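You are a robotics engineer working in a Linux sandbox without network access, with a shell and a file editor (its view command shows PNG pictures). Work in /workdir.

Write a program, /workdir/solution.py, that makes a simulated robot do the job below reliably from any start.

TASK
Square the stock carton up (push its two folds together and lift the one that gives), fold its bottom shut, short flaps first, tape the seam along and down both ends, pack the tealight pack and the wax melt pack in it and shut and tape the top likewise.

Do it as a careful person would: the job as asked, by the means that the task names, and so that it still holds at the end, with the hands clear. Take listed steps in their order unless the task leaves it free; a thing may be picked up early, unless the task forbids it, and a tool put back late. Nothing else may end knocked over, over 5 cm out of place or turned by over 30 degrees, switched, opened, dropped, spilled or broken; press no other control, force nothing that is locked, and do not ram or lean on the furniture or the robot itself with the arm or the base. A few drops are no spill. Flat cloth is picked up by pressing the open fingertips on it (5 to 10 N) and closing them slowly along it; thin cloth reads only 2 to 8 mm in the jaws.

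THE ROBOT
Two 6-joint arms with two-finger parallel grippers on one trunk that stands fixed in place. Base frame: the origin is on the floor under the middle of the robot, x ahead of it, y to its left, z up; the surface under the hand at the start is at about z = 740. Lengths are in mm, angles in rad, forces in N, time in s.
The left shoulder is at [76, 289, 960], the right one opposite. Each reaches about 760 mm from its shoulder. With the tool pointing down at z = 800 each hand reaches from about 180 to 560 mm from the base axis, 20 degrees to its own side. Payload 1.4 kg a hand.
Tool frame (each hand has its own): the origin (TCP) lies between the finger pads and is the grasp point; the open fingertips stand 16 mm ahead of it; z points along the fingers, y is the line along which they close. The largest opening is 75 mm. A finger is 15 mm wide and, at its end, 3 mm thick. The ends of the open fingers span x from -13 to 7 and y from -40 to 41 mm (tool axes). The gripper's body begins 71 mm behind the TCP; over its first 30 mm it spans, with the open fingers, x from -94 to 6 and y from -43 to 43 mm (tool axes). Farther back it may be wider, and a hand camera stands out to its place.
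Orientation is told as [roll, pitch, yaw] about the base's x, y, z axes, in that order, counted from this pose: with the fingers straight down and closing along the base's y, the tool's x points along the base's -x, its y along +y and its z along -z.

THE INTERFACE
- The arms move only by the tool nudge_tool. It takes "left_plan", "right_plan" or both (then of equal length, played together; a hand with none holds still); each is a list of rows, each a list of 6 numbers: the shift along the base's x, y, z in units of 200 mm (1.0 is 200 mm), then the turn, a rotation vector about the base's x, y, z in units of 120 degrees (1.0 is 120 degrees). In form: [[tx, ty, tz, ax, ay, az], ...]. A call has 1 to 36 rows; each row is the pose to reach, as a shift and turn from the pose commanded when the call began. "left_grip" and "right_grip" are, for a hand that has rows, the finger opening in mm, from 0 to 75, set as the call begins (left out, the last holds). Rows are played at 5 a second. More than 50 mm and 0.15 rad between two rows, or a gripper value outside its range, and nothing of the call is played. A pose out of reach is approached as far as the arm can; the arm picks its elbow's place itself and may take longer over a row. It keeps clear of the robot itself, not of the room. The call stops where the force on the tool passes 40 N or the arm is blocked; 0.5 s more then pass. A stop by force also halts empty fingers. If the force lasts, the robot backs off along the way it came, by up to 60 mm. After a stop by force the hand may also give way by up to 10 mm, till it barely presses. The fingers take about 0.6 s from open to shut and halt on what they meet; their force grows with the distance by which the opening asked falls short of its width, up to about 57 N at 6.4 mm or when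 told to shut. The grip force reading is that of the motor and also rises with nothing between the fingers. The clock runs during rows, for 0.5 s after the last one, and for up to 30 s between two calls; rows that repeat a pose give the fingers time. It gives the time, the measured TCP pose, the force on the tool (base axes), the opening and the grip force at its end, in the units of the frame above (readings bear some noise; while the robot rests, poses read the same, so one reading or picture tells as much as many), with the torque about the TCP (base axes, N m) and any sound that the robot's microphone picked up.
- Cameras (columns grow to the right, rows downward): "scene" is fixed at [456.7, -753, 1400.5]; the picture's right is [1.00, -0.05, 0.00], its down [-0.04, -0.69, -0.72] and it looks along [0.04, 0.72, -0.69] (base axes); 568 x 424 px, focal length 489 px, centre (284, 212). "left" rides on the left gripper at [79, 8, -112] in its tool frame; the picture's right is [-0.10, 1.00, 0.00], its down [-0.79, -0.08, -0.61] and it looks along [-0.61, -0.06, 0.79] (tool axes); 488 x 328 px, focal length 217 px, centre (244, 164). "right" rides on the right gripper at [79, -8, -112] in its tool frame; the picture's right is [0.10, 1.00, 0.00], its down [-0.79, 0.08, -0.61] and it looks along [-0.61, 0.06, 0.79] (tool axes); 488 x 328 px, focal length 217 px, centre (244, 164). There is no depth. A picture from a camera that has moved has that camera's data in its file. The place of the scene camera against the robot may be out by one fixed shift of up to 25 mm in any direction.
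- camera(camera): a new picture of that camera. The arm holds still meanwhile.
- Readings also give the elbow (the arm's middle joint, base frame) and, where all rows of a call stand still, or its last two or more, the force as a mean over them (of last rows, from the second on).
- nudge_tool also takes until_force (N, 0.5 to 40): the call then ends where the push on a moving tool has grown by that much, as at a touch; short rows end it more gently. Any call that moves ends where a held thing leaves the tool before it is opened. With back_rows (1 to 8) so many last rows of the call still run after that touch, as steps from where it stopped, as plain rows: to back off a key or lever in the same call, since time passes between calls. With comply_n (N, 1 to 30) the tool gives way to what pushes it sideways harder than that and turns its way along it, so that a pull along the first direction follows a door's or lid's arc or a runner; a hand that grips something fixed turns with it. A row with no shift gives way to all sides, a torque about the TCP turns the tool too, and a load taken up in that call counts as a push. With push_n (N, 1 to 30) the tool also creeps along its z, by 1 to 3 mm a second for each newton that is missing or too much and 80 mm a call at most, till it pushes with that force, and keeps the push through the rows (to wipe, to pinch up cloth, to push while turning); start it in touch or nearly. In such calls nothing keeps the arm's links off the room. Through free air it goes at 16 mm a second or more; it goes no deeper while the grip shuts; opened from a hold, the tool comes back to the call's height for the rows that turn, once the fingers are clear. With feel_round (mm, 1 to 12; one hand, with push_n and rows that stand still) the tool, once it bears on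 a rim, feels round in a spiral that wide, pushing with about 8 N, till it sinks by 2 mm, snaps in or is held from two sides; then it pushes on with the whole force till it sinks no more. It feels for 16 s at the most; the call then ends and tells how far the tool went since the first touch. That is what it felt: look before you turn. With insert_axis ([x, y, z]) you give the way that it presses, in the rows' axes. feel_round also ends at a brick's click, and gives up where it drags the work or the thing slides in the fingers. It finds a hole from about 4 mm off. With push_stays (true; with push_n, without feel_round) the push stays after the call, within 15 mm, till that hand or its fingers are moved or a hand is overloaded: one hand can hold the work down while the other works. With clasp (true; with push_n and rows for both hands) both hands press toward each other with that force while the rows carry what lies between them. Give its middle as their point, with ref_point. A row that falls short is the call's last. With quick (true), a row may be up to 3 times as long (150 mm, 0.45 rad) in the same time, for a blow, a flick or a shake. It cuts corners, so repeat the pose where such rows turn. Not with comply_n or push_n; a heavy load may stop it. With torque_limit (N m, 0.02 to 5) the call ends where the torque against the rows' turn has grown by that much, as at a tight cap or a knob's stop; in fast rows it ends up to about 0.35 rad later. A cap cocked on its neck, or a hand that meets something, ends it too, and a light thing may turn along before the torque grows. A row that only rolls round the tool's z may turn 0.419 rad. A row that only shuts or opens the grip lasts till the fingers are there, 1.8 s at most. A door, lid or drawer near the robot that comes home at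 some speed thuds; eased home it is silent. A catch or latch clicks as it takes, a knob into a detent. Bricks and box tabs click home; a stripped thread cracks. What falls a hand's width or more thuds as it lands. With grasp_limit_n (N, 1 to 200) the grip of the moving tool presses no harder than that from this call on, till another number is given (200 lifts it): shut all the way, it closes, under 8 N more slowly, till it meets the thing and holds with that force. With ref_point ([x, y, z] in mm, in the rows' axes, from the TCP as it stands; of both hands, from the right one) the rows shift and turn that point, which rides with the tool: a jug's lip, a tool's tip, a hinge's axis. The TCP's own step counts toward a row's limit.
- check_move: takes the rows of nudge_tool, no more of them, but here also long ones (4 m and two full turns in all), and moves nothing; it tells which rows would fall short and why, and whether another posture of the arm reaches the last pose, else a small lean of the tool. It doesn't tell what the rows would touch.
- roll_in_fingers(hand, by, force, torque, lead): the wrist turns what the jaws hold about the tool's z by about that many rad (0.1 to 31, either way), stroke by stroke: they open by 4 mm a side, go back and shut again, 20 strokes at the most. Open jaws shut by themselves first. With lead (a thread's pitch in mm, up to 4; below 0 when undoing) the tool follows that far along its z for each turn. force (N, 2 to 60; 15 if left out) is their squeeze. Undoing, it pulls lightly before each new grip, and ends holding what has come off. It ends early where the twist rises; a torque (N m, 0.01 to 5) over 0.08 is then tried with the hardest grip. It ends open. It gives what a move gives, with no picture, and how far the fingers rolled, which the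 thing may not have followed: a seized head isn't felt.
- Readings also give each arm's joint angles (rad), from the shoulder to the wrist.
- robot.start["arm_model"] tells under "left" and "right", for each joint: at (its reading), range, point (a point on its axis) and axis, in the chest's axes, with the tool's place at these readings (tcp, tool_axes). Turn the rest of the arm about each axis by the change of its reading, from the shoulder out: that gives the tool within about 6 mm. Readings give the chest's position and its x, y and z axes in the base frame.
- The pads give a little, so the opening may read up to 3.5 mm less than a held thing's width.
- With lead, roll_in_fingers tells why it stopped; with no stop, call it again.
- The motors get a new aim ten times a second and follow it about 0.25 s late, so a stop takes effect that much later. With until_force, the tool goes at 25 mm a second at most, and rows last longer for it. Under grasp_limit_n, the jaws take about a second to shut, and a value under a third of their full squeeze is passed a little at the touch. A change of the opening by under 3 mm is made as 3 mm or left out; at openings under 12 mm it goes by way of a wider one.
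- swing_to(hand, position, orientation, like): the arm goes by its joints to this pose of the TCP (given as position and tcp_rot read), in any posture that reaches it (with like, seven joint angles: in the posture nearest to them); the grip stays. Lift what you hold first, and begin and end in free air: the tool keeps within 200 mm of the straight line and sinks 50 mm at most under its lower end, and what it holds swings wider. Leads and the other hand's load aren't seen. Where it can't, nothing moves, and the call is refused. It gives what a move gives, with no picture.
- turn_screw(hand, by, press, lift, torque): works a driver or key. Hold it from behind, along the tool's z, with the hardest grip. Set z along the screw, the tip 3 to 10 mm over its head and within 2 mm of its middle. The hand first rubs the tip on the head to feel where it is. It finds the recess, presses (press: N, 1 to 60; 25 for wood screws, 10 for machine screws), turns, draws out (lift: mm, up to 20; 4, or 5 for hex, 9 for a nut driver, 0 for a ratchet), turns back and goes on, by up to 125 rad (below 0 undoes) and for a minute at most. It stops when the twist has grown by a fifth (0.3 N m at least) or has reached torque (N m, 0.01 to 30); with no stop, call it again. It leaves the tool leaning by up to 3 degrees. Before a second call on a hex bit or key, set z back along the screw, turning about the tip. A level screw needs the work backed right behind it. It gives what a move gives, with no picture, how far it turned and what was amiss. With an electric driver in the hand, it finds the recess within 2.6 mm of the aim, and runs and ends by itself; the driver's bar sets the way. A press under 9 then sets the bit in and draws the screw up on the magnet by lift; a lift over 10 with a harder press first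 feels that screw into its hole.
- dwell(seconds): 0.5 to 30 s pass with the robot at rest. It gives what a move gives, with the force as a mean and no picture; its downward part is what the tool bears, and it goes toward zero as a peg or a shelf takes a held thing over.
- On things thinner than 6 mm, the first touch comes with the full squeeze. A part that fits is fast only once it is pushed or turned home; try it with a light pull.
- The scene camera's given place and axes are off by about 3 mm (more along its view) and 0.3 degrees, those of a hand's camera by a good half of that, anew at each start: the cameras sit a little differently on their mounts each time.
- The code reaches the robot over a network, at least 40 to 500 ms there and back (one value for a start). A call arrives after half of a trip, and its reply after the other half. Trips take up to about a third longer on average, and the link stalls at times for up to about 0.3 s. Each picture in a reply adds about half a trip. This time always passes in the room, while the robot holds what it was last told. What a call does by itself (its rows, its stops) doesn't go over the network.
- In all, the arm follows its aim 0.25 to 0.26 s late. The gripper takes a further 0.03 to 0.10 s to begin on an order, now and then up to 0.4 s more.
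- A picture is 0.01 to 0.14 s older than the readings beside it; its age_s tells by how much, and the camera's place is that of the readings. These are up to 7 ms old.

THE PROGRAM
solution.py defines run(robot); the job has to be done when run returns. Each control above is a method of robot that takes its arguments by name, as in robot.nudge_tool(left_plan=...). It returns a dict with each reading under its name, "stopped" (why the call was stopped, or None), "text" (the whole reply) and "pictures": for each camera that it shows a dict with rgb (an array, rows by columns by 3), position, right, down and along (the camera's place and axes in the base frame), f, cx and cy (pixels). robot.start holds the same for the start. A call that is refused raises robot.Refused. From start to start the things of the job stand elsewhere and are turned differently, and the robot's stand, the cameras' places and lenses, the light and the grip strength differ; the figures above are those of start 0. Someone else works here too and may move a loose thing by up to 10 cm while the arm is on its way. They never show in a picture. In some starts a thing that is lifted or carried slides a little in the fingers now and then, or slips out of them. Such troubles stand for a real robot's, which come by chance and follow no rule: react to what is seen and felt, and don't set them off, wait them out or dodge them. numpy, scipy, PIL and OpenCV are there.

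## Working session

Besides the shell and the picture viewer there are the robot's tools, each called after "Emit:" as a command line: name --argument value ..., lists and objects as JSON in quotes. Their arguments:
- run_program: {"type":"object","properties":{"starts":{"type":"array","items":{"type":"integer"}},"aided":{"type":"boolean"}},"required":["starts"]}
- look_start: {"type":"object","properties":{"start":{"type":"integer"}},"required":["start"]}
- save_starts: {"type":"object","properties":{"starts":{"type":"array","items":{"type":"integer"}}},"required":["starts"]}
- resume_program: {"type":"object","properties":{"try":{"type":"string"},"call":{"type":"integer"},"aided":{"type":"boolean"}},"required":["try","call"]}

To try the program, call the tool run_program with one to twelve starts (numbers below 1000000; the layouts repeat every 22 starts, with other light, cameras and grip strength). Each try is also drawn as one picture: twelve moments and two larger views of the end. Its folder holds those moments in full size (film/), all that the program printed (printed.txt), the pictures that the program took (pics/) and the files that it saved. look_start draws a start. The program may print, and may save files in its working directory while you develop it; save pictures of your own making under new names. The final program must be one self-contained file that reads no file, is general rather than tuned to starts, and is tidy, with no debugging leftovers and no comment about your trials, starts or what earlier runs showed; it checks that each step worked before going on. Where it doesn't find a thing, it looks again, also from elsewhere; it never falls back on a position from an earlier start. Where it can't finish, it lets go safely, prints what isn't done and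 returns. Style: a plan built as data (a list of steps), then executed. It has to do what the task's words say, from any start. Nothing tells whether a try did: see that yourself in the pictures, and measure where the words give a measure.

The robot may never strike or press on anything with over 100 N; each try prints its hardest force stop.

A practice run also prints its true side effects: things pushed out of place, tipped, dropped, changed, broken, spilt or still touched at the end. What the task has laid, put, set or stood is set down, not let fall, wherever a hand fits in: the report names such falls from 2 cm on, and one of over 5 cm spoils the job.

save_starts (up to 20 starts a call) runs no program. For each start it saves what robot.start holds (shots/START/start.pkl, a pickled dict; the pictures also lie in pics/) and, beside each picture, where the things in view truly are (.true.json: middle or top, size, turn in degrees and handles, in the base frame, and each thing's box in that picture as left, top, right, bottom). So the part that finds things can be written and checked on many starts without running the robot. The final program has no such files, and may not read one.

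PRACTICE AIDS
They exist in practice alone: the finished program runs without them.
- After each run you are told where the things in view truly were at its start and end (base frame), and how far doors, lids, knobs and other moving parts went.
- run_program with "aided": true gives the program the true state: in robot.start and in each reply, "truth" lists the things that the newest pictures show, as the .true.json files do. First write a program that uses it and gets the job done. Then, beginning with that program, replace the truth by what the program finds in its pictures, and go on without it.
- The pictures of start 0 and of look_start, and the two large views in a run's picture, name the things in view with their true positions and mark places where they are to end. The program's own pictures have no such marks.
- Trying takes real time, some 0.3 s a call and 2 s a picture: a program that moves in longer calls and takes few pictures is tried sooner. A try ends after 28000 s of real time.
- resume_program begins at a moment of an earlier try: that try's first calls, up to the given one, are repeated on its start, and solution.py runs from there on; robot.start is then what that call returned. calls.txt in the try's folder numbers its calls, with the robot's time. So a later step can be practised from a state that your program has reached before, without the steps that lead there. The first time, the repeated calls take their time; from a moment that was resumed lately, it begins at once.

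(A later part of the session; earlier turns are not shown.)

```bash
cd /workdir; cat src/f_job.py; sed -n 175,218p src/c_things.py; cat src/e_poses.py
```

```text
# ---------------------------------------------------------------- the job

# Camera offsets from what is watched (x, y, z, roll), given for the left hand.
LOOKOUTS = [(-170, 230, 290, 0), (-230, 170, 240, 20), (-40, 280, 270, -10)]
SURVEY = [{LEFT: ((520, 130), (-220, 150, 340, 0)), RIGHT: ((480, -330), (-200, 170, 340, 0))},
          {LEFT: ((480, -120), (-70, 330, 290, -20)), RIGHT: ((500, -520), (-190, -40, 330, 30))},
          {LEFT: ((540, 60), (-260, 130, 260, 50)), RIGHT: ((480, -180), (-70, 330, 290, -20))},
          {LEFT: ((480, -60), (-190, 230, 330, -30)), RIGHT: ((480, -250), (-230, 200, 250, 50))}]
FLAT_PLACE, FOLDING_PLACE, PACKING_PLACE = vec(520, -120, TABLE), (460, -60), (450, 85)
BOTTOM_PLACE, TOP_PLACE = (475, -75, 56), (476, -32, 58)   # x, y and yaw at which both arms reach along the seam
PACK_GRIP, CLASP, HOLD_DOWN = 28.0, 9.0, 22.0
TOP_PRESS, WALL_PRESS, MOST_WALL_PRESS = 10.0, 7.5, 10.0
LONG_FOLD = [(12, 4.5), (24, 7.5), (40, 8), (58, 9), (75, 9.5), (90, 10)]   # angle, force
CLEAR_HEIGHT = TABLE + 215
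FOLDED = 36.0   # long flaps that have sprung back no farther than this reach under the open fingertips


class Job:
    """What is known of the things on the table, and how they are found and carried."""

    def __init__(self, robot):
        self.arms = Arms(robot)
        self.packs = {"tealight": Pack("tealight pack", YELLOW, (125, 46, 40)),
                      "wax melt": Pack("wax melt pack", TEAL, (95, 54, 36))}
        self.carton = self.gun = self.gun_home = self.edge = self.set_down = None
        self.slip, self.effort = np.zeros(3), 1.0

    def attempt(self, action, *arguments):
        """Gives what went wrong, or None."""
        try:
            action(*arguments)
        except (Trouble, self.arms.robot.Refused) as trouble:
            return str(trouble)
        return None

    def watch(self, target, offset, hands=HANDS, **options):
        self.arms.travel({hand: lookout(hand, target, offset) for hand in hands}, **options)
        self.arms.regain(*hands)
        return self.arms.look(*hands)

    def survey(self):
        """Finds everything on the table, and from the same pictures how the arms and cameras are off."""
        self.arms.travel({hand: within_reach(hand, raised(self.arms.aim[hand], 30)) for hand in HANDS})
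        self.arms.regain(*HANDS)
        self.arms.calibration, views = {hand: np.zeros(9) for hand in HANDS}, []
        for spots in SURVEY:
            self.arms.travel({hand: lookout(hand, vec(*spot, TABLE), offset) for hand, (spot, offset) in spots.items()},
                             grip=75, hold=1)
            views += self.arms.look(*HANDS)

        def recalibrate(corrections):
            for hand, correction in zip(HANDS, corrections.reshape(2, 9)):
                self.arms.calibration[hand] = correction
            for view in views:
                view.place(self.arms.calibration[view.hand])

        flat, firm = Carton([0, 0, 0, FLAT, *OPEN], False, OPEN), [1] * 5
        values, agreement = locate(views, flat.model, [None, *flat.values[1:]], vec(30, 30, 15, *firm), calibrate=True)
        require(agreement > GOOD_FIT, "the flat carton is not to be seen")
        recalibrate(values[8:])
        flat = Carton(values[:8], False, OPEN)
        flat = max(flat, flat.changed(yaw=wrap(flat.yaw + 180)), key=lambda carton: slot_darkness(views, carton))
        tealight, wax = self.packs.values()
        require(tealight.find(views) and wax.find(views), "a pack is not to be seen")
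        self.gun = None
        require(self.find_gun(views), "the tape gun is not to be seen")

        def everything(v):
            return flat.model(v[:8]) + tealight.model(v[8:11]) + wax.model(v[11:14]) + gun_model(v[14:17])

        recalibrate(np.zeros(18))
        guess, spread = np.r_[flat.values, tealight.values, wax.values, self.gun], vec(9, 9, 3, *firm, *[9, 9, 3] * 3)
        values = fit(views, everything, guess, spread, calibrate=True)[0]
        recalibrate(values[17:])
        self.carton, self.edge = Carton(values[:8], False, OPEN), find_table_edge(views)
        tealight.values, wax.values, self.gun = values[8:17].reshape(3, 3)
        self.gun_home = None

    def see_carton(self, *expected, lookouts=LOOKOUTS):
        """Looks from both sides, and from elsewhere if need be, for the carton in one of these states."""
        expected, views = expected or (self.carton,), []
        for offset in lookouts:
            views += self.watch(expected[0].centre, offset)
            for state in expected:
                carton, agreement = find_carton(views, state)
                if agreement > GOOD_FIT:
                    self.carton = carton
                    return views
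        raise Trouble("the carton is not to be seen as it should be")

    def confirm_carton(self, *hands):
        """A last look, just before the hands touch it, that the carton is still where it was."""
        carton, spread = self.carton, vec(5, 5, 3, 2, *[5 if self.carton.standing else 1] * 4)
        values, agreement = fit(self.arms.look(*hands or HANDS), carton.model, carton.values, spread, reaches=(12, 8, 4, 4))
        require(agreement > 0.42 and displacement(values, carton.values) < 25, "the carton has been moved")

    # ------------------------------------------------------------ the packs

    def see_pack(self, pack):
        """Looks for a pack where it was, then from elsewhere and into the carton."""
        views = []
        for offset in [(-170, 60, 300, 0)] + LOOKOUTS:
            views += self.watch(pack.centre, offset, [LEFT])
            if pack.find(views):
                return
        if self.carton.standing:
            self.arms.travel({LEFT: over_carton(self.carton)})
            if pack.find(self.arms.look(LEFT)):
                return
        raise Trouble(f"the {pack.name} is not to be seen")

    def pull_nearer(self, pack):
        """Draws a pack that is out of reach in by its near end; one that lies crosswise is raked in on a curve."""
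        arms, out = self.arms, unit(level(pack.centre - BASE[LEFT]))
        slant = wrap(pack.values[2] - heading(out), 180)
        axis, toward = rot(Z, slant) @ out, rot(Z, slant - np.clip(slant, -12, 12)) @ out
        end = level(pack.centre) - pack.size[0] / 2 * axis + (TABLE + 27) * Z
        pose, goal = reaching(end + 16 * axis, toward), reaching(end - 85 * out, out)
        if pose and goal:
            arms.travel({LEFT: within_reach(LEFT, moved(pose, 70 * Z - 60 * toward))}, grip=75)
            arms.go({LEFT: [moved(pose, -45 * toward), pose]}, step=15, hold=1)
            arms.grip([LEFT], 0, PACK_GRIP, hold=5)
            arms.go({LEFT: goal}, step=15, may_slip=True)
            arms.grip([LEFT], 75)
            arms.go({LEFT: moved(goal, 70 * Z - 40 * out)})
            pack.values = vec(*(end + (pack.size[0] / 2 - 101) * out)[:2], heading(out))
        else:
            turn = -1 if -70 < slant < 0 else 1
            axis = axis * turn * np.copysign(1, slant)
            corner = level(pack.centre) - pack.size[0] / 2 * axis + pack.size[1] / 2 * turn * np.cross(axis, Z)
            path = [raking(corner + 15 * out - 25 * turn * np.cross(Z, out) + (TABLE + 17) * Z, turn)]
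            require(path[0], f"the {pack.name} is out of reach")
            path.append(moved(path[0], 25 * turn * np.cross(Z, out)))
            for _ in range(7):
                p, R = path[-1]
                path.append(raking(p + 16 * R[:, 2] + 24 * R[:, 0], turn) or path[-1])
            arms.travel({LEFT: moved(path[0], 70 * Z - 20 * out)}, grip=0)
            arms.go({LEFT: path[0]}, step=20, hold=1)
            arms.go({LEFT: path[1:] + [moved(path[-1], 60 * Z - 15 * path[-1][1][:, 0])]}, step=12)
            pack.values = pack.values + level(path[-1][0] - path[1][0])
        self.see_pack(pack)

    def take_pack(self, pack, height, shift=0.0):
        """Grasps a pack with the TCP at this height and lifts it; gives the grasp as (point, axis, lean)."""
        arms = self.arms
        for _ in range(6):
            grasp = pack_grasp(pack, height, shift)
            if grasp is None:
                self.pull_nearer(pack)
                continue
            pose, before = holding_pack(*grasp), pack.centre
            arms.travel({LEFT: [within_reach(LEFT, raised(pose, 150)), raised(pose, 70)]}, grip=75, hold=1)
            if not pack.find(arms.look(LEFT)):
                self.see_pack(pack)
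            elif norm(pack.centre - before) < 15 and pack_grasp(pack, height, shift):
                break
        else:
            raise Trouble(f"the {pack.name} can't be reached")
        point, axis, lean = pack_grasp(pack, height, shift)
        pose = holding_pack(point, axis, lean)
        arms.go({LEFT: [raised(pose, 45), pose]}, step=20, hold=1)
        arms.settle(LEFT, pose)
        arms.grip([LEFT], 0, PACK_GRIP, hold=5)
        self.set_down = lambda: self.lower_pack(point, axis, lean)
        if abs(arms.opening(LEFT) - pack.size[2]) < 3:
            pack.tip_over()
        require(abs(arms.opening(LEFT) - pack.size[1]) < 7, f"the {pack.name} is not in the fingers")
        arms.go({LEFT: pushing(LEFT, raised(pose, 45), 2 * Z)}, step=15)
        return point, axis, lean

    def lower_pack(self, point, axis, lean):
        pose = holding_pack(point, axis, lean)
        self.arms.travel({LEFT: pushing(LEFT, raised(pose, 45), 2 * Z)})
        self.arms.regain(LEFT)
        self.arms.go({LEFT: raised(pose, -1)}, step=12, hold=1)
        self.arms.grip([LEFT], 75)
        self.set_down = None
        self.arms.go({LEFT: raised(pose, 70)})

    def set_aside(self, pack):
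        """Lays a pack at the left, clear of the carton's way and within easy reach."""
        slots = [vec(max(self.edge + 85, 400), y, TABLE) for y in (420, 330)]
        if min(norm(level(pack.centre - slot)) for slot in slots) < 25 and abs(pack.axis @ X) > 0.95:
            return
        other = next(other for other in self.packs.values() if other is not pack)
        slot = max(slots, key=lambda slot: min(55, *(other.distance(slot + a * X) for a in (-60, 0, 60))))
        point, axis, lean = self.take_pack(pack, TABLE + 27)
        self.lower_pack(slot - (point - pack.centre) @ axis * X + 27 * Z, -X, lean)
        pack.values = vec(*slot[:2], 0)
        if not pack.find(self.arms.look(LEFT)):
            self.see_pack(pack)
        require(norm(level(pack.centre - slot)) < 25, f"the {pack.name} is not where it was laid")

    def set_packs_aside(self):
        for pack in sorted(self.packs.values(), key=lambda pack: norm(level(pack.centre - BASE[LEFT]))):
            self.set_aside(pack)

    # ------------------------------------------------------------ the tape gun

    def find_gun(self, views):
        values, agreement = locate(views, gun_model, [None] * 3 if self.gun is None else self.gun, vec(30, 30, 15), 360, 15)
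        found = agreement > 0.55 and gun_shows_blue(views, values)
        if found:
            self.gun = values
        return found

    def see_gun(self):
        views = []
        for offset in [(-170, -30, 300, 0)] + LOOKOUTS:
            views += self.watch(gun_lying(self.gun)[0], offset, [RIGHT])
            if self.find_gun(views):
                return
        raise Trouble("the tape gun is not to be seen")

    def take_gun(self, lean):
        arms = self.arms
        for _ in range(4):
            before = self.gun
            arms.travel({RIGHT: within_reach(RIGHT, raised(holding_gun(gun_lying(before), lean), 100))}, grip=60, hold=1)
            if not self.find_gun(arms.look(RIGHT)):
                self.see_gun()
            elif norm(self.gun[:2] - before[:2]) < 15:
                break
        else:
            raise Trouble("the tape gun doesn't stay put")
        place, gun = self.gun, gun_lying(self.gun)
        pose = holding_gun(gun, lean)
        require(room(RIGHT, pose) > 0, "the tape gun can't be taken where it lies")
        arms.go({RIGHT: [raised(pose, 50), pose]}, step=20, hold=1)
        arms.settle(RIGHT, pose)
        arms.grip([RIGHT], 0)
        self.set_down = lambda: self.lay_gun(place, lean)
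        require(abs(arms.opening(RIGHT) - HANDLE_WIDTH) < 5, "the tape gun is not in the fingers")
        arms.go({RIGHT: bearing_gun(raised(gun, 35 if lean else 90), lean)}, step=15)

    def see_slip(self, lean):
        """Sees how far the gun has slid and sagged in the fingers."""
        views = self.arms.look(RIGHT)
        held = gun_in_hand(views[0].pose, lean)
        fits = [fit(views, lambda slip: gun_parts(slipped(held, slip)), vec(0, 0, sag), vec(6, 4, 10)) for sag in (0, 14, 28)]
        slip, agreement = max(fits, key=lambda result: result[1])
        self.slip = slip * (agreement > 0.5)

    def lay_gun(self, place, lean):
        self.arms.travel({RIGHT: bearing_gun(raised(gun_lying(place), 50 if lean else 110), lean)}, step=30)
        self.arms.regain(RIGHT)
        self.see_slip(lean)
        gun = slipped(gun_lying(place), -self.slip * (abs(self.slip[2]) > 6))
        self.arms.go({RIGHT: [bearing_gun(raised(gun, 12), lean), raised(holding_gun(gun, lean), -2)]}, step=12, hold=1)
        self.arms.grip([RIGHT], 60)
        self.gun, self.set_down = np.array(place), None
        self.arms.go({RIGHT: within_reach(RIGHT, raised(holding_gun(gun, lean), 100))})
        if not self.find_gun(self.arms.look(RIGHT)):
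            self.see_gun()

    def shift_gun(self, place):
        if displacement(self.gun, place) > 25:
            ends = gun_lying(self.gun), gun_lying(place)
            lean = next((a for a in (20, 30) if room(RIGHT, *(raised(holding_gun(g, a), 40) for g in ends)) > 0.15), 40)
            self.take_gun(lean)
            if self.gun_home is None:
                self.gun_home = self.gun
            self.lay_gun(place, lean)
            require(displacement(self.gun, place) < 35, "the tape gun is not where it was laid")

    def ready_gun(self):
        """Turns the gun so that the hand can take it the way round that taping needs."""
        self.shift_gun(vec(max(420, self.edge + 80), -500, 50))

    def return_gun(self):
        if self.gun_home is not None:
            self.shift_gun(self.gun_home)
        """How far a point lies from the pack, seen from above."""
        offset = point - self.centre
        beyond = abs(vec(offset @ self.axis, offset @ np.cross(Z, self.axis))) - self.size[:2] / 2
        return norm(np.maximum(beyond, 0))


# The tape gun lies on its side: x runs from the handle to the roller, z across the tape.
GUN_MIDDLE, GUN_WEIGHT, HANDLE_WIDTH = TABLE + 29, 3.9, 20.0
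ROLLER, ROLLER_RADIUS = vec(141.5, -50.5, 0), 12.0
GUN_GRIP, GUN_MASS = vec(-55, -17, -7), vec(15, -17, -7)
RING = np.array([(cos(a), sin(a), 0) for a in range(0, 360, 18)])
ROLL = np.vstack([vec(37, 9.5, z) + 53 * RING for z in (-26, 24.5)])
CORE = vec(37, 9.5, 24) + 37 * RING
HANDLE = block(vec(-87, -17.5, 0), 65 * X, 9.5 * Y, 15 * Z)


def gun_lying(values):
    return vec(*values[:2], GUN_MIDDLE), rot(Z, values[2])


def slipped(gun, slip):
    """The gun after it has slid along its x and z and sagged about the fingers."""
    p, R = gun
    return swung((p + R @ vec(slip[0], 0, slip[1]), R), p + R @ GUN_GRIP, rot(R[:, 1], slip[2]))


def gun_model(values):
    return gun_parts(gun_lying(values))


def gun_parts(gun):
    p, R = gun
    return [((BLUE,), GROUND, [HANDLE @ R.T + p]), ((BLUE,), (ORANGE, CARD), [CORE @ R.T + p]),
            ((ORANGE, CARD), GROUND, [ROLL @ R.T + p])]


def gun_shows_blue(views, values):
    """Whether the handle and the roll's core are seen where a gun lying there would have them."""
    def share(view, part):
        inside = view.outline([part @ R.T + p]) > 0
        return (view.classes[inside] == BLUE).sum() / max(inside.sum(), 1)

    p, R = gun_lying(values)
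    return all(max(share(view, part) for view in views) > 0.35 for part in (HANDLE, CORE))


# ---------------------------------------------------------------- where the hands go

END_WALL = HALF_LONG + CARD_THICK
SIDE_WALL = HALF_WIDE + CARD_THICK
TOP_WALL = LONG_HINGE + CARD_THICK
FLAP_REACH = LONG_HINGE + FLAP


def raised(pose, height):
    return moved(pose, height * Z)


def resting(hand):
    return vec(330, 300 * SIDE[hand], 1010), leaning(hand, Y, 0, 20)


def lookout(hand, target, offset):
    """A pose from which to watch a target; the offset is that of the left hand."""
    return watching(hand, target, vec(*offset[:3]) * vec(1, SIDE[hand], 1), SIDE[hand] * offset[3])


def pressing(hand, point, force=0.0):
    """Shut fingertips on something that lies flat."""
    out = unit(level(point - BASE[hand]))
    pose = within_reach(hand, tip_at(point, tool(out * sin(22) - Z * cos(22), -out)), 0.15)
    return pushing(hand, pose, -force * Z)


def on_flap(carton, outward, angle, radius, gap):
    """A point off the outer face of the standing carton's upper flap on that side, and the face's normal."""
    is_long = abs(outward @ carton.away) > 0.5
    hinge = HALF_WIDE * outward + LONG_HINGE * Z if is_long else HALF_LONG * outward + SHORT_HINGE * Z
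    normal, run = cos(angle) * outward + sin(angle) * Z, cos(angle) * Z - sin(angle) * outward
    return carton.centre + hinge + radius * run + (CARD_THICK + gap) * normal, normal


def at_short_flap(hand, carton, angle, force=0.0, gap=0.0, opening=75, radius=None, inward=None):
    """The open hand's inner finger on the short flap of its side; the other finger stays outside the wall."""
    angles = (20, 45, 70, 90, 120, 160)
    radius = radius or np.interp(angle, angles, (66, 62, 53, 51, 53, 48))
    inward = inward or np.interp(angle, angles, (35, 28, 22, 20, 18, 10))
    point, normal = on_flap(carton, SIDE[hand] * carton.along, angle, radius, gap)
    pose = tip_at(point - 10 * carton.away, leaning(hand, carton.along, inward, 22), -SIDE[hand] * opening / 2)
    return pushing(hand, pose, -force * normal)


def at_long_flap(hand, carton, angle, radius, force=0.0, gap=0.0):
    """Shut fingertips on a long flap of the turned carton: the left hand's is the far one."""
    point, normal = on_flap(carton, SIDE[hand] * carton.away, angle, radius, gap)
    R = leaning(hand, carton.away, 40, 40 if hand == LEFT else 10)
    return pushing(hand, within_reach(hand, tip_at(point - 6 * carton.along, R)), -force * normal)


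def at_far_corner(carton, angle, back=0.0):
    """The right hand, from beyond the carton's end, on both faces of the far long flap."""
    hinge = carton.centre + HALF_WIDE * carton.away + LONG_HINGE * Z
    z = carton.along * sin(68) - Z * cos(68)
    p = hinge + CARD_THICK / 2 * carton.away - 88 * carton.along + 58 * Z - back * z
    return swung((p, tool(z, -Z)), hinge, rot(carton.along, -angle))


def clasping(hand, middle, yaw, force=0.0, gap=0.0, outward=22.0, lift=0.0):
    """Shut fingertips on the carton's end walls, to both sides of a point."""
    along = rot(Z, yaw) @ Y
    R = leaning(hand, along, 32, outward + (0.65 if hand == RIGHT else -0.5) * yaw) @ rot(Z, 0.4 * yaw * (hand == LEFT))
    pose = tip_at(middle + SIDE[hand] * (END_WALL + 2 + gap) * along, R)
    return pushing(hand, pose, lift * Z - SIDE[hand] * force * along)


def over_seam(carton, along, height, force=0.0, push=0.0):
    """The open left hand astride the seam, a finger on each long flap."""
    pose = tip_at(carton.top + along * carton.along + height * Z, tool(-Z - carton.along, carton.along))
    return pushing(LEFT, pose, push * carton.along - force * Z)


def beside_seam(carton, along, height, force=0.0, push=0.0, aside=58):
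    """The shut left hand on the far long flap, clear of the gun's way."""
    toward = -carton.along * cos(54) - carton.away * sin(54)
    R = tool(toward * sin(62) - Z * cos(62), -Z) @ rot(Z, -85)
    pose = tip_at(carton.top + along * carton.along + aside * carton.away + height * Z, R)
    return pushing(LEFT, pose, push * carton.along - force * (Z + 0.1 * carton.away))


def holding_pack(point, axis, lean):
    """The hand across a pack, its camera toward axis and its fingers leaning away from that."""
    return point, tool(-Z * cos(lean) - axis * sin(lean), axis)


def over_carton(carton):
    """The left hand above the open carton, with its camera looking in."""
    return within_reach(LEFT, holding_pack(carton.centre + 20 * carton.along + 190 * Z, carton.along, 10))


def reaching(point, toward):
    """The left hand low over the table, leaning as far out as it must to get to a point; or None."""
    return first_in_reach(LEFT, [holding_pack(point - short * toward, -toward, lean)
                                 for short in (0, 5, 10) for lean in (40, 46, 52)])


def raking(point, turn):
    """The left hand's shut fingers laid flat, facing left (turn 1) or right (-1) and, as far as they can, back; or None."""
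    out = unit(level(point - BASE[LEFT]))

    def rake(short, slant):
        ahead = rot(Z, turn * slant) @ out
        return tip_at(point - short * out, tool(ahead * sin(64) - Z * cos(64), turn * np.cross(Z, ahead)))

    return first_in_reach(LEFT, [rake(short, slant) for short in range(0, 40, 5) for slant in range(45, 14, -2)])


def pack_grasp(pack, height, shift=0.0):
    """The most upright grasp of a pack that the left arm reaches, as (point, axis, lean), or None."""
    for lean, ahead in [(0, 0), (10, 0), (20, 0), (30, 0), (30, 12), (38, 12)]:
        for axis in sorted((pack.axis, -pack.axis), key=lambda axis: axis @ (pack.centre - BASE[LEFT])):
            point = level(pack.centre + (ahead + shift) * axis) + height * Z
            pose = holding_pack(point, axis, lean)
            if room(LEFT, pose, raised(pose, 60)) > 0.1:
                return point, axis, lean
    return None


def holding_gun(gun, lean=0):
    """The hand on the gun's handle: leaning, to shift it, or upright with the camera over the roll, to tape."""
    p, R = gun
    return p + R @ GUN_GRIP, tool(sin(lean) * R[:, 0] - cos(lean) * R[:, 2], R[:, 0] * (-1 if lean else 1))


def bearing_gun(gun, lean=0, force=np.zeros(3)):
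    """The aim that holds the gun there and presses its roller on with a force."""
    p, R = gun
    return pushing(RIGHT, holding_gun(gun, lean), force, p + R @ ROLLER, GUN_WEIGHT, p + R @ GUN_MASS)


def gun_standing(roller, along, lean):
    """The gun on its roller, its handle up and leaning the way that it travels."""
    x, y = -cos(lean) * Z - sin(lean) * along, sin(lean) * Z - cos(lean) * along
    R = np.column_stack([x, y, np.cross(x, y)])
    return roller - R @ ROLLER, R


def gun_in_hand(pose, lean=0):
    grip = holding_gun((np.zeros(3), np.eye(3)), lean)
    R = pose[1] @ grip[1].T
    return pose[0] - R @ grip[0], R
```

```bash
cd /workdir && cat src/a_geo.py src/d_arms.py src/b_see.py
```

```text
"""Squares up a flat carton, shuts and tapes its bottom, packs it, and shuts and tapes its top.

Lengths are in mm, forces in N and angles in degrees, joint angles apart. A pose is (position, axes).
"""
import itertools
import re

import cv2
import numpy as np
from scipy.spatial.transform import Rotation

X, Y, Z = np.eye(3)
LEFT, RIGHT = HANDS = ("left", "right")
SIDE = {LEFT: 1, RIGHT: -1}
TABLE = 740.0


# ---------------------------------------------------------------- geometry

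def vec(*values):
    return np.array(values, float)


def norm(v):
    return float(np.linalg.norm(v))


def unit(v):
    return v / norm(v)


def level(v):
    return v * vec(1, 1, 0)


def sin(a):
    return np.sin(np.radians(a))


def cos(a):
    return np.cos(np.radians(a))


def wrap(a, period=360):
    return (a + period / 2) % period - period / 2


def heading(v):
    return np.degrees(np.arctan2(v[1], v[0]))


def displacement(a, b):
    """How far apart two places (x, y, yaw) are, with 2 mm counted for each degree."""
    return norm(a[:2] - b[:2]) + 2 * abs(wrap(a[2] - b[2]))


def spin(w):
    """Rotation matrix of a rotation vector in rad."""
    return cv2.Rodrigues(np.asarray(w, float))[0]


def rotvec(R):
    return Rotation.from_matrix(R).as_rotvec()


def rot(axis, angle):
    return spin(unit(axis) * np.radians(angle))


def tool(z, x):
    """Tool axes with the fingers along z and the camera's side toward x."""
    z = unit(z)
    x = unit(x - z * (z @ x))
    return np.column_stack([x, np.cross(z, x), z])


def tip_at(point, R, across=0.0):
    """Pose that puts a fingertip, so far off the tool's axis, at a point."""
    return point - R @ vec(0, across, 16), R


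def moved(pose, shift):
    return pose[0] + shift, pose[1]


def swung(pose, pivot, R):
    return pivot + R @ (pose[0] - pivot), R @ pose[1]


def between(a, b, t):
    return a[0] + (b[0] - a[0]) * t, spin(rotvec(b[1] @ a[1].T) * t) @ a[1]


# ---------------------------------------------------------------- the arms

DOWN = np.diag([-1.0, 1.0, -1.0])
BASE = {LEFT: vec(60, 300, 960), RIGHT: vec(60, -300, 960)}
LIMITS = np.array([[-2.583, 3.019], [-1.536, 2.059], [0.035, 3.054],
                   [-1.536, 1.536], [0.035, 3.107], [-2.059, 2.059]])
SHOULDER, UPPER_ARM, FOREARM, ELBOW_BEND, WRIST = 20.0, 264.0, 252.2, 0.2403, 73.9
WRIST_TO_TCP = vec(44.2, 0, 166.4)
STIFFNESS = vec(80, 80, 80, 10, 10, 10)  # N m per rad


def chain(hand, q):
    """Tool pose at these joint angles, and a point and the axis of each joint."""
    g = -SIDE[hand]
    A = spin(Z * g * q[0])
    shoulder = BASE[hand] + A @ X * SHOULDER
    elbow = shoulder + A @ spin(Y * q[1]) @ Z * UPPER_ARM
    pitch = elbow + A @ spin(Y * (q[1] + q[2] - ELBOW_BEND)) @ Z * FOREARM
    B = A @ spin(Y * (q[1] + q[2] + q[3]))
    wrist = pitch + B @ Z * WRIST
    R = B @ spin(X * g * (q[4] - np.pi / 2)) @ spin(Z * g * q[5])
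    points = np.array([BASE[hand], shoulder, elbow, pitch, wrist, wrist])
    axes = np.array([g * Z, A[:, 1], A[:, 1], A[:, 1], g * B[:, 0], g * R[:, 2]])
    return (wrist + R @ WRIST_TO_TCP, R), points, axes


def forward(hand, q):
    return chain(hand, q)[0]


def inverse(hand, pose):
    """Joint angles for a pose, and the room left to the limits (below 0: out of reach)."""
    g = -SIDE[hand]
    wrist = pose[0] - pose[1] @ WRIST_TO_TCP - BASE[hand]
    azimuth = np.arctan2(wrist[1], wrist[0])
    R = spin(-Z * azimuth) @ pose[1]
    yaw = np.arcsin(np.clip(-R[1, 2], -1, 1))
    pitch = (np.arctan2(R[0, 2], R[2, 2]) + 1) % (2 * np.pi) - 1
    rest = (spin(Y * pitch) @ spin(X * yaw)).T @ R
    r = np.hypot(wrist[0], wrist[1]) - SHOULDER - WRIST * np.sin(pitch)
    z = wrist[2] - WRIST * np.cos(pitch)
    span = np.hypot(r, z)
    bend = np.arccos(np.clip((span ** 2 - UPPER_ARM ** 2 - FOREARM ** 2) / (2 * UPPER_ARM * FOREARM), -1, 1))
    lift = np.arctan2(r, z) - np.arctan2(FOREARM * np.sin(bend), UPPER_ARM + FOREARM * np.cos(bend))
    q = vec(g * azimuth, lift, bend + ELBOW_BEND, pitch - lift - bend - ELBOW_BEND,
            np.pi / 2 + g * yaw, g * np.arctan2(rest[1, 0], rest[0, 0]))
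    return q, min((q - LIMITS[:, 0]).min(), (LIMITS[:, 1] - q).min(), (UPPER_ARM + FOREARM - span) / 100)


def room(hand, *poses):
    return min(inverse(hand, pose)[1] for pose in poses)


def first_in_reach(hand, poses, margin=0.06):
    return next((pose for pose in poses if room(hand, pose) > margin), None)


def joint_torques(hand, q, force, at=None):
    """Torques in N m that a force at a point (the TCP if none is given) puts on the joints."""
    pose, points, axes = chain(hand, q)
    return np.cross(axes, (pose[0] if at is None else at) - points) @ force / 1000


def weight_levers(hand, q):
    """How far, in m, the hand's middle stands out from each joint's axis."""
    p, R = forward(hand, q)
    return joint_torques(hand, q, Z, p - 90 * R[:, 2])


def pushing(hand, pose, force, at=None, weight=0.0, weight_at=None):
    """The aim at which the soft joints, held at pose, give this force and bear this weight."""
    q = inverse(hand, pose)[0]
    torques = joint_torques(hand, q, force, at) + joint_torques(hand, q, weight * Z, weight_at)
    return forward(hand, q + torques / STIFFNESS)


def within_reach(hand, pose, margin=0.08):
    """The pose, leant away from the arm's base about the fingertips as far as the reach needs."""
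    tip = pose[0] + 16 * pose[1][:, 2]
    axis = np.cross(tip - BASE[hand], Z)
    return first_in_reach(hand, (swung(pose, tip, rot(axis, angle)) for angle in range(0, 42, 2)), margin) or pose


def leaning(hand, along, inward, outward):
    """Tool axes: fingers down and closing along a line, tipped toward the other hand and away from the robot."""
    away = np.cross(along, Z)
    return rot(away, -SIDE[hand] * inward) @ tool(away * sin(outward) - Z * cos(outward), -away)


def watching(hand, target, offset, roll=0.0):
    """Pose whose camera, at target + offset, has the target in the clear part of its picture."""
    R = rot(np.cross(offset, Z), 24) @ tool(-offset, level(offset))
    R = rot(offset, roll) @ R
    return within_reach(hand, (target + offset - R @ vec(79, 0, -112), R))


# ---------------------------------------------------------------- moving

FRICTION = vec(4.7, 1.0, 7.9, 6.4, 8.1, 6.8)   # mrad by which each joint trails its aim,
LOAD_FRICTION = vec(0, 30, 12.6, 46, 7, 0)     # and more for each m of lever
SAG = vec(0, -1.3, 12.4, -13.5, 0, 0)
MOST_ROWS, LONGEST_ROW, WIDEST_ROW = 36, 48.0, 0.14


class Trouble(Exception):
    """Something is not as the step needs it."""


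def require(condition, complaint):
    if not condition:
        raise Trouble(complaint)


def each(make, *args, **options):
    return {hand: make(hand, *args, **options) for hand in HANDS}


def gap_between(a, b, step, turn):
    """How many rows of this length (mm) and turn (rad) lie between two poses."""
    return max(norm(a[0] - b[0]) / step, norm(rotvec(a[1] @ b[1].T)) / turn)


def filled(keys, step, turn):
    """Rows through these keys, each a pose for every hand that moves; the first key is left out."""
    rows = []
    for a, b in zip(keys, keys[1:]):
        n = max(1, int(np.ceil(max(gap_between(a[hand], b[hand], step, turn) for hand in a))))
        rows += [{hand: between(a[hand], b[hand], k / n) for hand in a} for k in range(1, n + 1)]
    return rows


class Arms:
    """Moves the hands to true poses, making up for the joints' offsets and friction."""

    def __init__(self, robot):
        self.robot, self.reply, self.heard = robot, robot.start, ""
        self.calibration = {hand: np.zeros(9) for hand in HANDS}
        self.slack = {hand: np.zeros(6) for hand in HANDS}
        self.sent, self.aim = each(self.reading), each(self.reading)
        self.adrift, self.asked = set(HANDS), dict.fromkeys(HANDS, 75.0)

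    def reading(self, hand):
        turn = Rotation.from_euler("xyz", self.reply[f"{hand}_tcp_rot"])
        return vec(*self.reply[f"{hand}_position"]), turn.as_matrix() @ DOWN

    def pose(self, hand):
        return forward(hand, inverse(hand, self.reading(hand))[0] + np.radians(self.calibration[hand][:6]))

    def tip(self, hand):
        p, R = self.pose(hand)
        return p + 16 * R[:, 2]

    def opening(self, hand):
        return self.reply[f"{hand}_grip_width"]

    def squeeze(self, hand):
        return self.reply[f"{hand}_grip_force"]

    def holds(self, hand):
        return self.asked[hand] == 0 and self.opening(hand) > 1 and self.squeeze(hand) > 5

    def order(self, hand, pose):
        """What to ask of the arm so that it comes from its last aim to this one."""
        q = inverse(hand, pose)[0]
        self.slack[hand] = np.clip(self.slack[hand] + (q - inverse(hand, self.aim[hand])[0]) / 0.012, -1, 1)
        self.aim[hand] = pose
        levers = weight_levers(hand, q)
        q += (self.slack[hand] * (FRICTION + LOAD_FRICTION * abs(levers)) + SAG * levers) / 1000
        q = np.clip(q - np.radians(self.calibration[hand][:6]), LIMITS[:, 0] + 0.01, LIMITS[:, 1] - 0.01)
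        q[2] = max(q[2], ELBOW_BEND + 0.1)
        return forward(hand, q)

    def go(self, paths, step=30, turn=0.10, grip=None, hold=0, may_slip=False, **options):
        """Moves hands straight through a pose or a list of poses each, in step with each other.

        It is trouble if they are stopped or, unless it may slip, lose what they hold.
        """
        paths = {hand: path if isinstance(path, list) else [path] for hand, path in paths.items()}
        keys = [{hand: path[min(k, len(path) - 1)] for hand, path in paths.items()}
                for k in range(max(map(len, paths.values())))]
        rows = filled([{hand: self.aim[hand] for hand in paths}] + keys, step, turn) + keys[-1:] * hold
        orders = [{hand: self.order(hand, pose) for hand, pose in row.items()} for row in rows]
        if grip is not None:
            self.asked.update(grip if isinstance(grip, dict) else dict.fromkeys(paths, grip))
            options.update({f"{hand}_grip": float(self.asked[hand]) for hand in paths})
        holding = [hand for hand in HANDS if self.holds(hand) and grip is None and not may_slip]
        while orders:
            orders = filled([{hand: self.sent[hand] for hand in paths}] + orders, LONGEST_ROW, WIDEST_ROW)
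            stop = self.play(orders[:MOST_ROWS], options)
            require(not stop or "left the tool" in stop and not any(hand + " hand" in stop for hand in holding), stop)
            stopped_in = re.search(r"row (\d+)", stop or "")
            orders = orders[int(stopped_in[1]) - 1 if stopped_in else MOST_ROWS:]
        self.aim.update(rows[-1])

    def play(self, orders, options):
        """One call of the robot; gives why it stopped, if it did."""
        plans = {f"{hand}_plan": [[*map(float, (row[hand][0] - p) / 200),
                                   *map(float, np.degrees(rotvec(row[hand][1] @ R.T)) / 120)] for row in orders]
                 for hand, (p, R) in self.sent.items() if hand in orders[0]}
        self.reply = self.robot.nudge_tool(**plans, **options)
        self.heard += " ".join(line for line in self.reply["text"].splitlines() if line.startswith("heard"))
        self.sent.update(orders[-1])
        short = [hand for hand in HANDS if f"{hand} hand out of reach" in self.reply["text"]]
        stop = self.reply["stopped"] or ("a pose was out of reach" if short else None)
        if stop:
            for hand in HANDS if self.reply["stopped"] else short:
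                self.sent[hand], self.aim[hand] = self.reading(hand), self.pose(hand)
            self.adrift.update(HANDS)
        return stop

    def travel(self, paths, **options):
        """Like go, but on the curves that the joints make from pose to pose."""
        def curve(hand, path):
            qs = [inverse(hand, pose)[0] for pose in [self.aim[hand]] + (path if isinstance(path, list) else [path])]
            return [forward(hand, a + (b - a) * k / pieces) for a, b in zip(qs, qs[1:]) for k in range(1, pieces + 1)]

        pieces = 5
        self.go({hand: curve(hand, path) for hand, path in paths.items()}, **{"step": 40, "turn": 0.12, **options})

    def grip(self, hands, opening, force=200, hold=3):
        self.go({hand: self.aim[hand] for hand in hands}, grip=opening, hold=hold, grasp_limit_n=force)

    def wait(self, seconds):
        self.reply = self.robot.dwell(seconds=seconds)

    def settle(self, hand, pose):
        """Takes out what is left between a hand in free air and a pose."""
        for _ in range(2):
            p, R = self.pose(hand)
            require(norm(pose[0] - p) < 14, "something is in the fingers' way")
            if norm(pose[0] - p) > 2.5:
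                self.go({hand: (self.aim[hand][0] + pose[0] - p, pose[1] @ R.T @ self.aim[hand][1])}, hold=1)

    def regain(self, *hands):
        """After a stop, the pose from which rows count is only roughly known; in free air this fixes it anew."""
        for hand in sorted(self.adrift.intersection(hands)):
            p, R = self.sent[hand]
            self.reply = self.robot.swing_to(hand=hand, position=p.tolist(), like=self.reply[f"{hand}_joint angles"],
                                             orientation=Rotation.from_matrix(R @ DOWN).as_euler("xyz").tolist())
        self.adrift.difference_update(hands)

    def look(self, *hands):
        return [View(hand, self.robot.camera(camera=hand)["pictures"][hand], self.reading(hand), self.opening(hand),
                     self.calibration[hand]) for hand in hands]


# ---------------------------------------------------------------- seeing

HIDDEN, DARK, PALE, FLOOR, CARD, ORANGE, YELLOW, TEAL, BLUE = range(9)
CORNERS = np.array(list(itertools.product((-1, 1), repeat=3)), float)
FINGER = [(5, 16, 3), (-7, 16, 3), (-92, -65, 26), (-92, -78, 26), (7, -78, 26)]  # x, z, thickness
CALIBRATION_SPREAD = np.tile([0.7, 0.5, 0.6, 1.5, 2.0, 2.5, 2.0, 2.0, 2.0], 2)   # joints, then the camera's mount
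GOOD_FIT = 0.7


def block(centre, a, b, c):
    """Corners of a block with these half edges."""
    return centre + CORNERS @ np.array([a, b, c])


def chroma(rgb):
    """Log ratios red to green and green to blue, and the brightness, all against the table's white."""
    image = cv2.GaussianBlur(rgb, (0, 0), 0.8) + 4
    red, green, blue = np.log(image).transpose(2, 0, 1)
    a, b, light = red - green - 0.03, green - blue - 0.06, image[..., 1] / 200
    unclipped = image.max(2) < 252
    bright = unclipped & (light > 0.6 * np.percentile(light[unclipped], 98))
    for most_a, most_b in ((0.2, 0.14), (0.07, 0.08)):
        white = bright & (abs(a) < most_a) & (abs(b) < most_b)
        if white.sum() > 1000:
            a, b, light = a - np.median(a[white]), b - np.median(b[white]), light / np.percentile(light[white], 70)
    return a, b, light


def colour_classes(a, b, light):
    classes = np.full(a.shape, DARK, np.uint8)
    classes[(abs(a) < 0.15) & (abs(b) < 0.17) & (light > 0.42)] = PALE
    classes[(a > 0.2) & (b < 0.8 * a)] = FLOOR
    classes[(a > 0.08) & (b > 0.15) & (b >= 0.8 * a)] = CARD
    classes[(a > 0.33) & (b > 0.55)] = ORANGE
    classes[(a > 0.05) & (b > 0.6) & (b > 2.7 * a)] = YELLOW
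    classes[(a < -0.25) & (abs(b) < 0.17)] = TEAL
    classes[(a < -0.15) & (b < -0.17)] = BLUE
    return classes


class View:
    """A hand camera's picture, sorted into colour classes, and where it was taken from."""

    def __init__(self, hand, picture, read_pose, opening, calibration):
        self.hand, self.rgb = hand, np.asarray(picture["rgb"], np.float32)
        self.focal, self.middle = picture["f"], vec(picture["cx"], picture["cy"]) - 0.5
        self.joints = inverse(hand, read_pose)[0]
        self.mount = read_pose[1].T @ (vec(*picture["position"]) - read_pose[0])
        self.mount_axes = read_pose[1].T @ np.column_stack([picture["right"], picture["down"], picture["along"]])
        self.place(calibration)
        self.redness, yellowness, self.light = chroma(self.rgb)
        self.classes = colour_classes(self.redness, yellowness, self.light)
        own = [np.array([(x, s * (opening / 2 + k * t), z) for x, z, t in FINGER for k in (0, 1)]) for s in (-1, 1)]
        own.append(block(vec(-44, 0, -86), 50 * X, 43 * Y, 15 * Z))
        fingers = cv2.dilate(self.outline([part @ self.pose[1].T + self.pose[0] for part in own]), np.ones((5, 5)))
        self.classes[(fingers > 0) & (self.classes <= PALE)] = HIDDEN

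    def place(self, calibration):
        """Sets the camera's place from the arm's joint offsets (degrees) and the shift of its mount."""
        self.pose, points, axes = chain(self.hand, self.joints + np.radians(calibration[:6]))
        p, R = self.pose
        self.centre, self.axes, self.wrist = p + R @ (self.mount + calibration[6:]), R @ self.mount_axes, points[-1]
        levers = np.block([[axes.T, np.zeros((3, 3))], [np.radians(np.cross(axes, self.wrist - points)).T, R]])
        self.levers = np.hstack([levers * (self.hand == hand) for hand in HANDS])

    def project(self, points, error=None):
        """Pixels of points; error is the camera's turn about the wrist (degrees) and its shift."""
        if error is not None:
            points = (points - self.wrist - error[3:]) @ spin(np.radians(error[:3])) + self.wrist
        local = (points - self.centre) @ self.axes
        return self.middle + self.focal * local[..., :2] / np.maximum(local[..., 2:], 5)

    def outline(self, parts, error=None):
        mask = np.zeros(self.rgb.shape[:2], np.uint8)
        for part in parts:
            hull = cv2.convexHull(np.round(self.project(part, error) * 8).astype(np.int32))
            cv2.fillConvexPoly(mask, hull, 1, shift=3)
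        return mask

    @staticmethod
    def sample(image, pixels, how=cv2.INTER_NEAREST):
        return cv2.remap(image, pixels.astype(np.float32), None, how, borderValue=0)

    def evidence(self, own, ground):
        """1 where a pixel has a thing's colour, -1 where it has that of the ground, else 0."""
        return np.isin(self.classes, own).astype(np.float32) - np.isin(self.classes, ground)

    def match_edges(self, own, ground, parts, error, reach):
        """Pairs points on the outline of convex parts with the nearest edge between their colours and the ground.

        Gives the points (as two corners and a share), their normals, the edges' pixels and how many points show.
        """
        corners = self.project(np.vstack(parts), error)
        pairs, share, start = [], [], 0
        for part in parts:
            hull = start + cv2.convexHull(corners[start:start + len(part)].astype(np.float32), returnPoints=False)[:, 0]
            for pair in zip(hull, np.roll(hull, -1)):
                n = min(round(norm(corners[pair[1]] - corners[pair[0]]) / 5), 80)
                pairs += [pair] * n
                share += [(k + 0.5) / n for k in range(n)]
            start += len(part)
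        pairs, share = np.array(pairs or [(0, 1)]), np.array(share or [0.5])[:, None]
        sides = corners[pairs[:, 1]] - corners[pairs[:, 0]]
        points = corners[pairs[:, 0]] + share * sides
        normals = sides[:, ::-1] * vec(1, -1) / (np.linalg.norm(sides, axis=1, keepdims=True) + 1e-9)

        def across(image, middles, steps, how=cv2.INTER_NEAREST):
            return self.sample(image, middles[:, None] + normals[:, None] * steps[:, None], how)

        outer = ~across(self.outline(parts, error), points, vec(2, 4)).any(1)
        shows = outer & (across(self.classes, points, vec(-3, 3)) > DARK).all(1)
        classes = across(self.classes, points, np.arange(-reach - 4, reach + 5))
        inside, outside, n = np.isin(classes, own), np.isin(classes, ground), 2 * reach + 1
        score = sum(inside[:, k:k + n] * 1.0 + outside[:, 8 - k:8 - k + n] for k in range(4))
        best = np.argmax(score - 1.5 * abs(np.arange(n) - reach) / reach, 1)
        found = outer & (score[np.arange(len(best)), best] >= 6)
        rough = points + normals * (best - reach)[:, None]
        profile = across(self.rgb, rough, np.arange(-3, 4), cv2.INTER_LINEAR)
        contrast = profile[:, :1] - profile[:, -1:]
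        mix = ((profile - profile[:, -1:]) * contrast).sum(2) / ((contrast ** 2).sum(2) + 1)
        edges = rough + normals * (np.clip(mix, 0, 1).sum(1, keepdims=True) - 3.5)
        return pairs[found], share[found], normals[found], edges[found], (shows | found).sum()


def fit(views, model, guess, spread, calibrate=False, reaches=(24, 16, 10, 6, 4, 4)):
    """Fits model(values) -> [(own colours, ground colours, convex parts)] to the outlines in the views.

    Gives the values, followed by corrections to the arms' calibration if asked for,
    and the share of the outline that agrees with the pictures.
    """
    n = len(guess)
    spread = np.r_[spread, CALIBRATION_SPREAD if calibrate else []]
    m = len(spread)
    spread = np.r_[spread, np.tile(np.repeat([0.5, 1.5], 3), len(views))]
    prior = np.r_[guess, np.zeros(len(spread) - n)]

    def error(x, k):
        return x[m + 6 * k:m + 6 * k + 6] + (views[k].levers @ x[n:m] if calibrate else 0)

    def misfit(x):
        corners = [np.vstack(group[2]) for group in model(x[:n])]
        out = []
        for k, index, (pairs, share, normals, edges, _) in matches:
            ends = views[k].project(corners[index], error(x, k))[pairs]
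            out.append(((ends[:, 0] * (1 - share) + ends[:, 1] * share - edges) * normals).sum(1))
        return np.concatenate(out)

    x = prior
    for reach in reaches:
        matches = [(k, index, view.match_edges(*group, error(x, k), reach))
                   for k, view in enumerate(views) for index, group in enumerate(model(x[:n]))]
        r = misfit(x)
        slopes = np.column_stack([(misfit(x + 0.01 * change) - r) / 0.01 for change in np.diag(spread)])
        step, scale = np.zeros(len(x)), reach / 4
        for _ in range(6):
            weighted = slopes.T / (1 + ((r + slopes @ step) / scale) ** 2) / (2 * scale) ** 2
            step = -np.linalg.solve(weighted @ slopes + np.eye(len(x)), weighted @ r + (x - prior) / spread)
        x = x + step * spread
    return x[:m], (abs(misfit(x)) < 2).sum() / max(sum(match[2][-1] for match in matches), 15)


def search(views, model, rest, period, pitch):
    """The few likeliest values [x, y, yaw, *rest] of a model, anywhere on the table."""
    places = np.array([(x, y, 0) for x in np.arange(220, 860, pitch) for y in np.arange(-780, 560, pitch)], float)
    images = [[view.evidence(*group[:2]) for view in views] for group in model(np.r_[0, 0, 0, rest])]
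    best = []
    for yaw in np.arange(-period / 2, period / 2, 15):
        score = np.zeros(len(places))
        for (_, _, parts), evidence in zip(model(np.r_[0, 0, yaw, rest]), images):
            points = np.vstack([0.75 * part + 0.25 * part.mean(0) for part in parts])
            points = places[:, None] + points[::1 + 2 * (len(points) > 40)]
            score += sum(view.sample(image, view.project(points)).mean(1) for view, image in zip(views, evidence))
        best.append((score.max(), np.r_[places[score.argmax(), :2], yaw, rest]))
    return [values for _, values in sorted(best, key=lambda entry: -entry[0])[:4]]


def locate(views, model, guess, spread, period=180, pitch=20, calibrate=False):
    """Fits a model near the guess (x is None: no guess), or wherever it fits best; gives values and agreement."""
    fits = [] if guess[0] is None else [fit(views, model, guess, spread, calibrate)]
    if not fits or fits[0][1] < 0.8:
        fits += [fit(views, model, start, spread, calibrate) for start in search(views, model, guess[3:], period, pitch)]
    return max(fits, key=lambda result: result[1] + 0.12 * (result is fits[0]))
```

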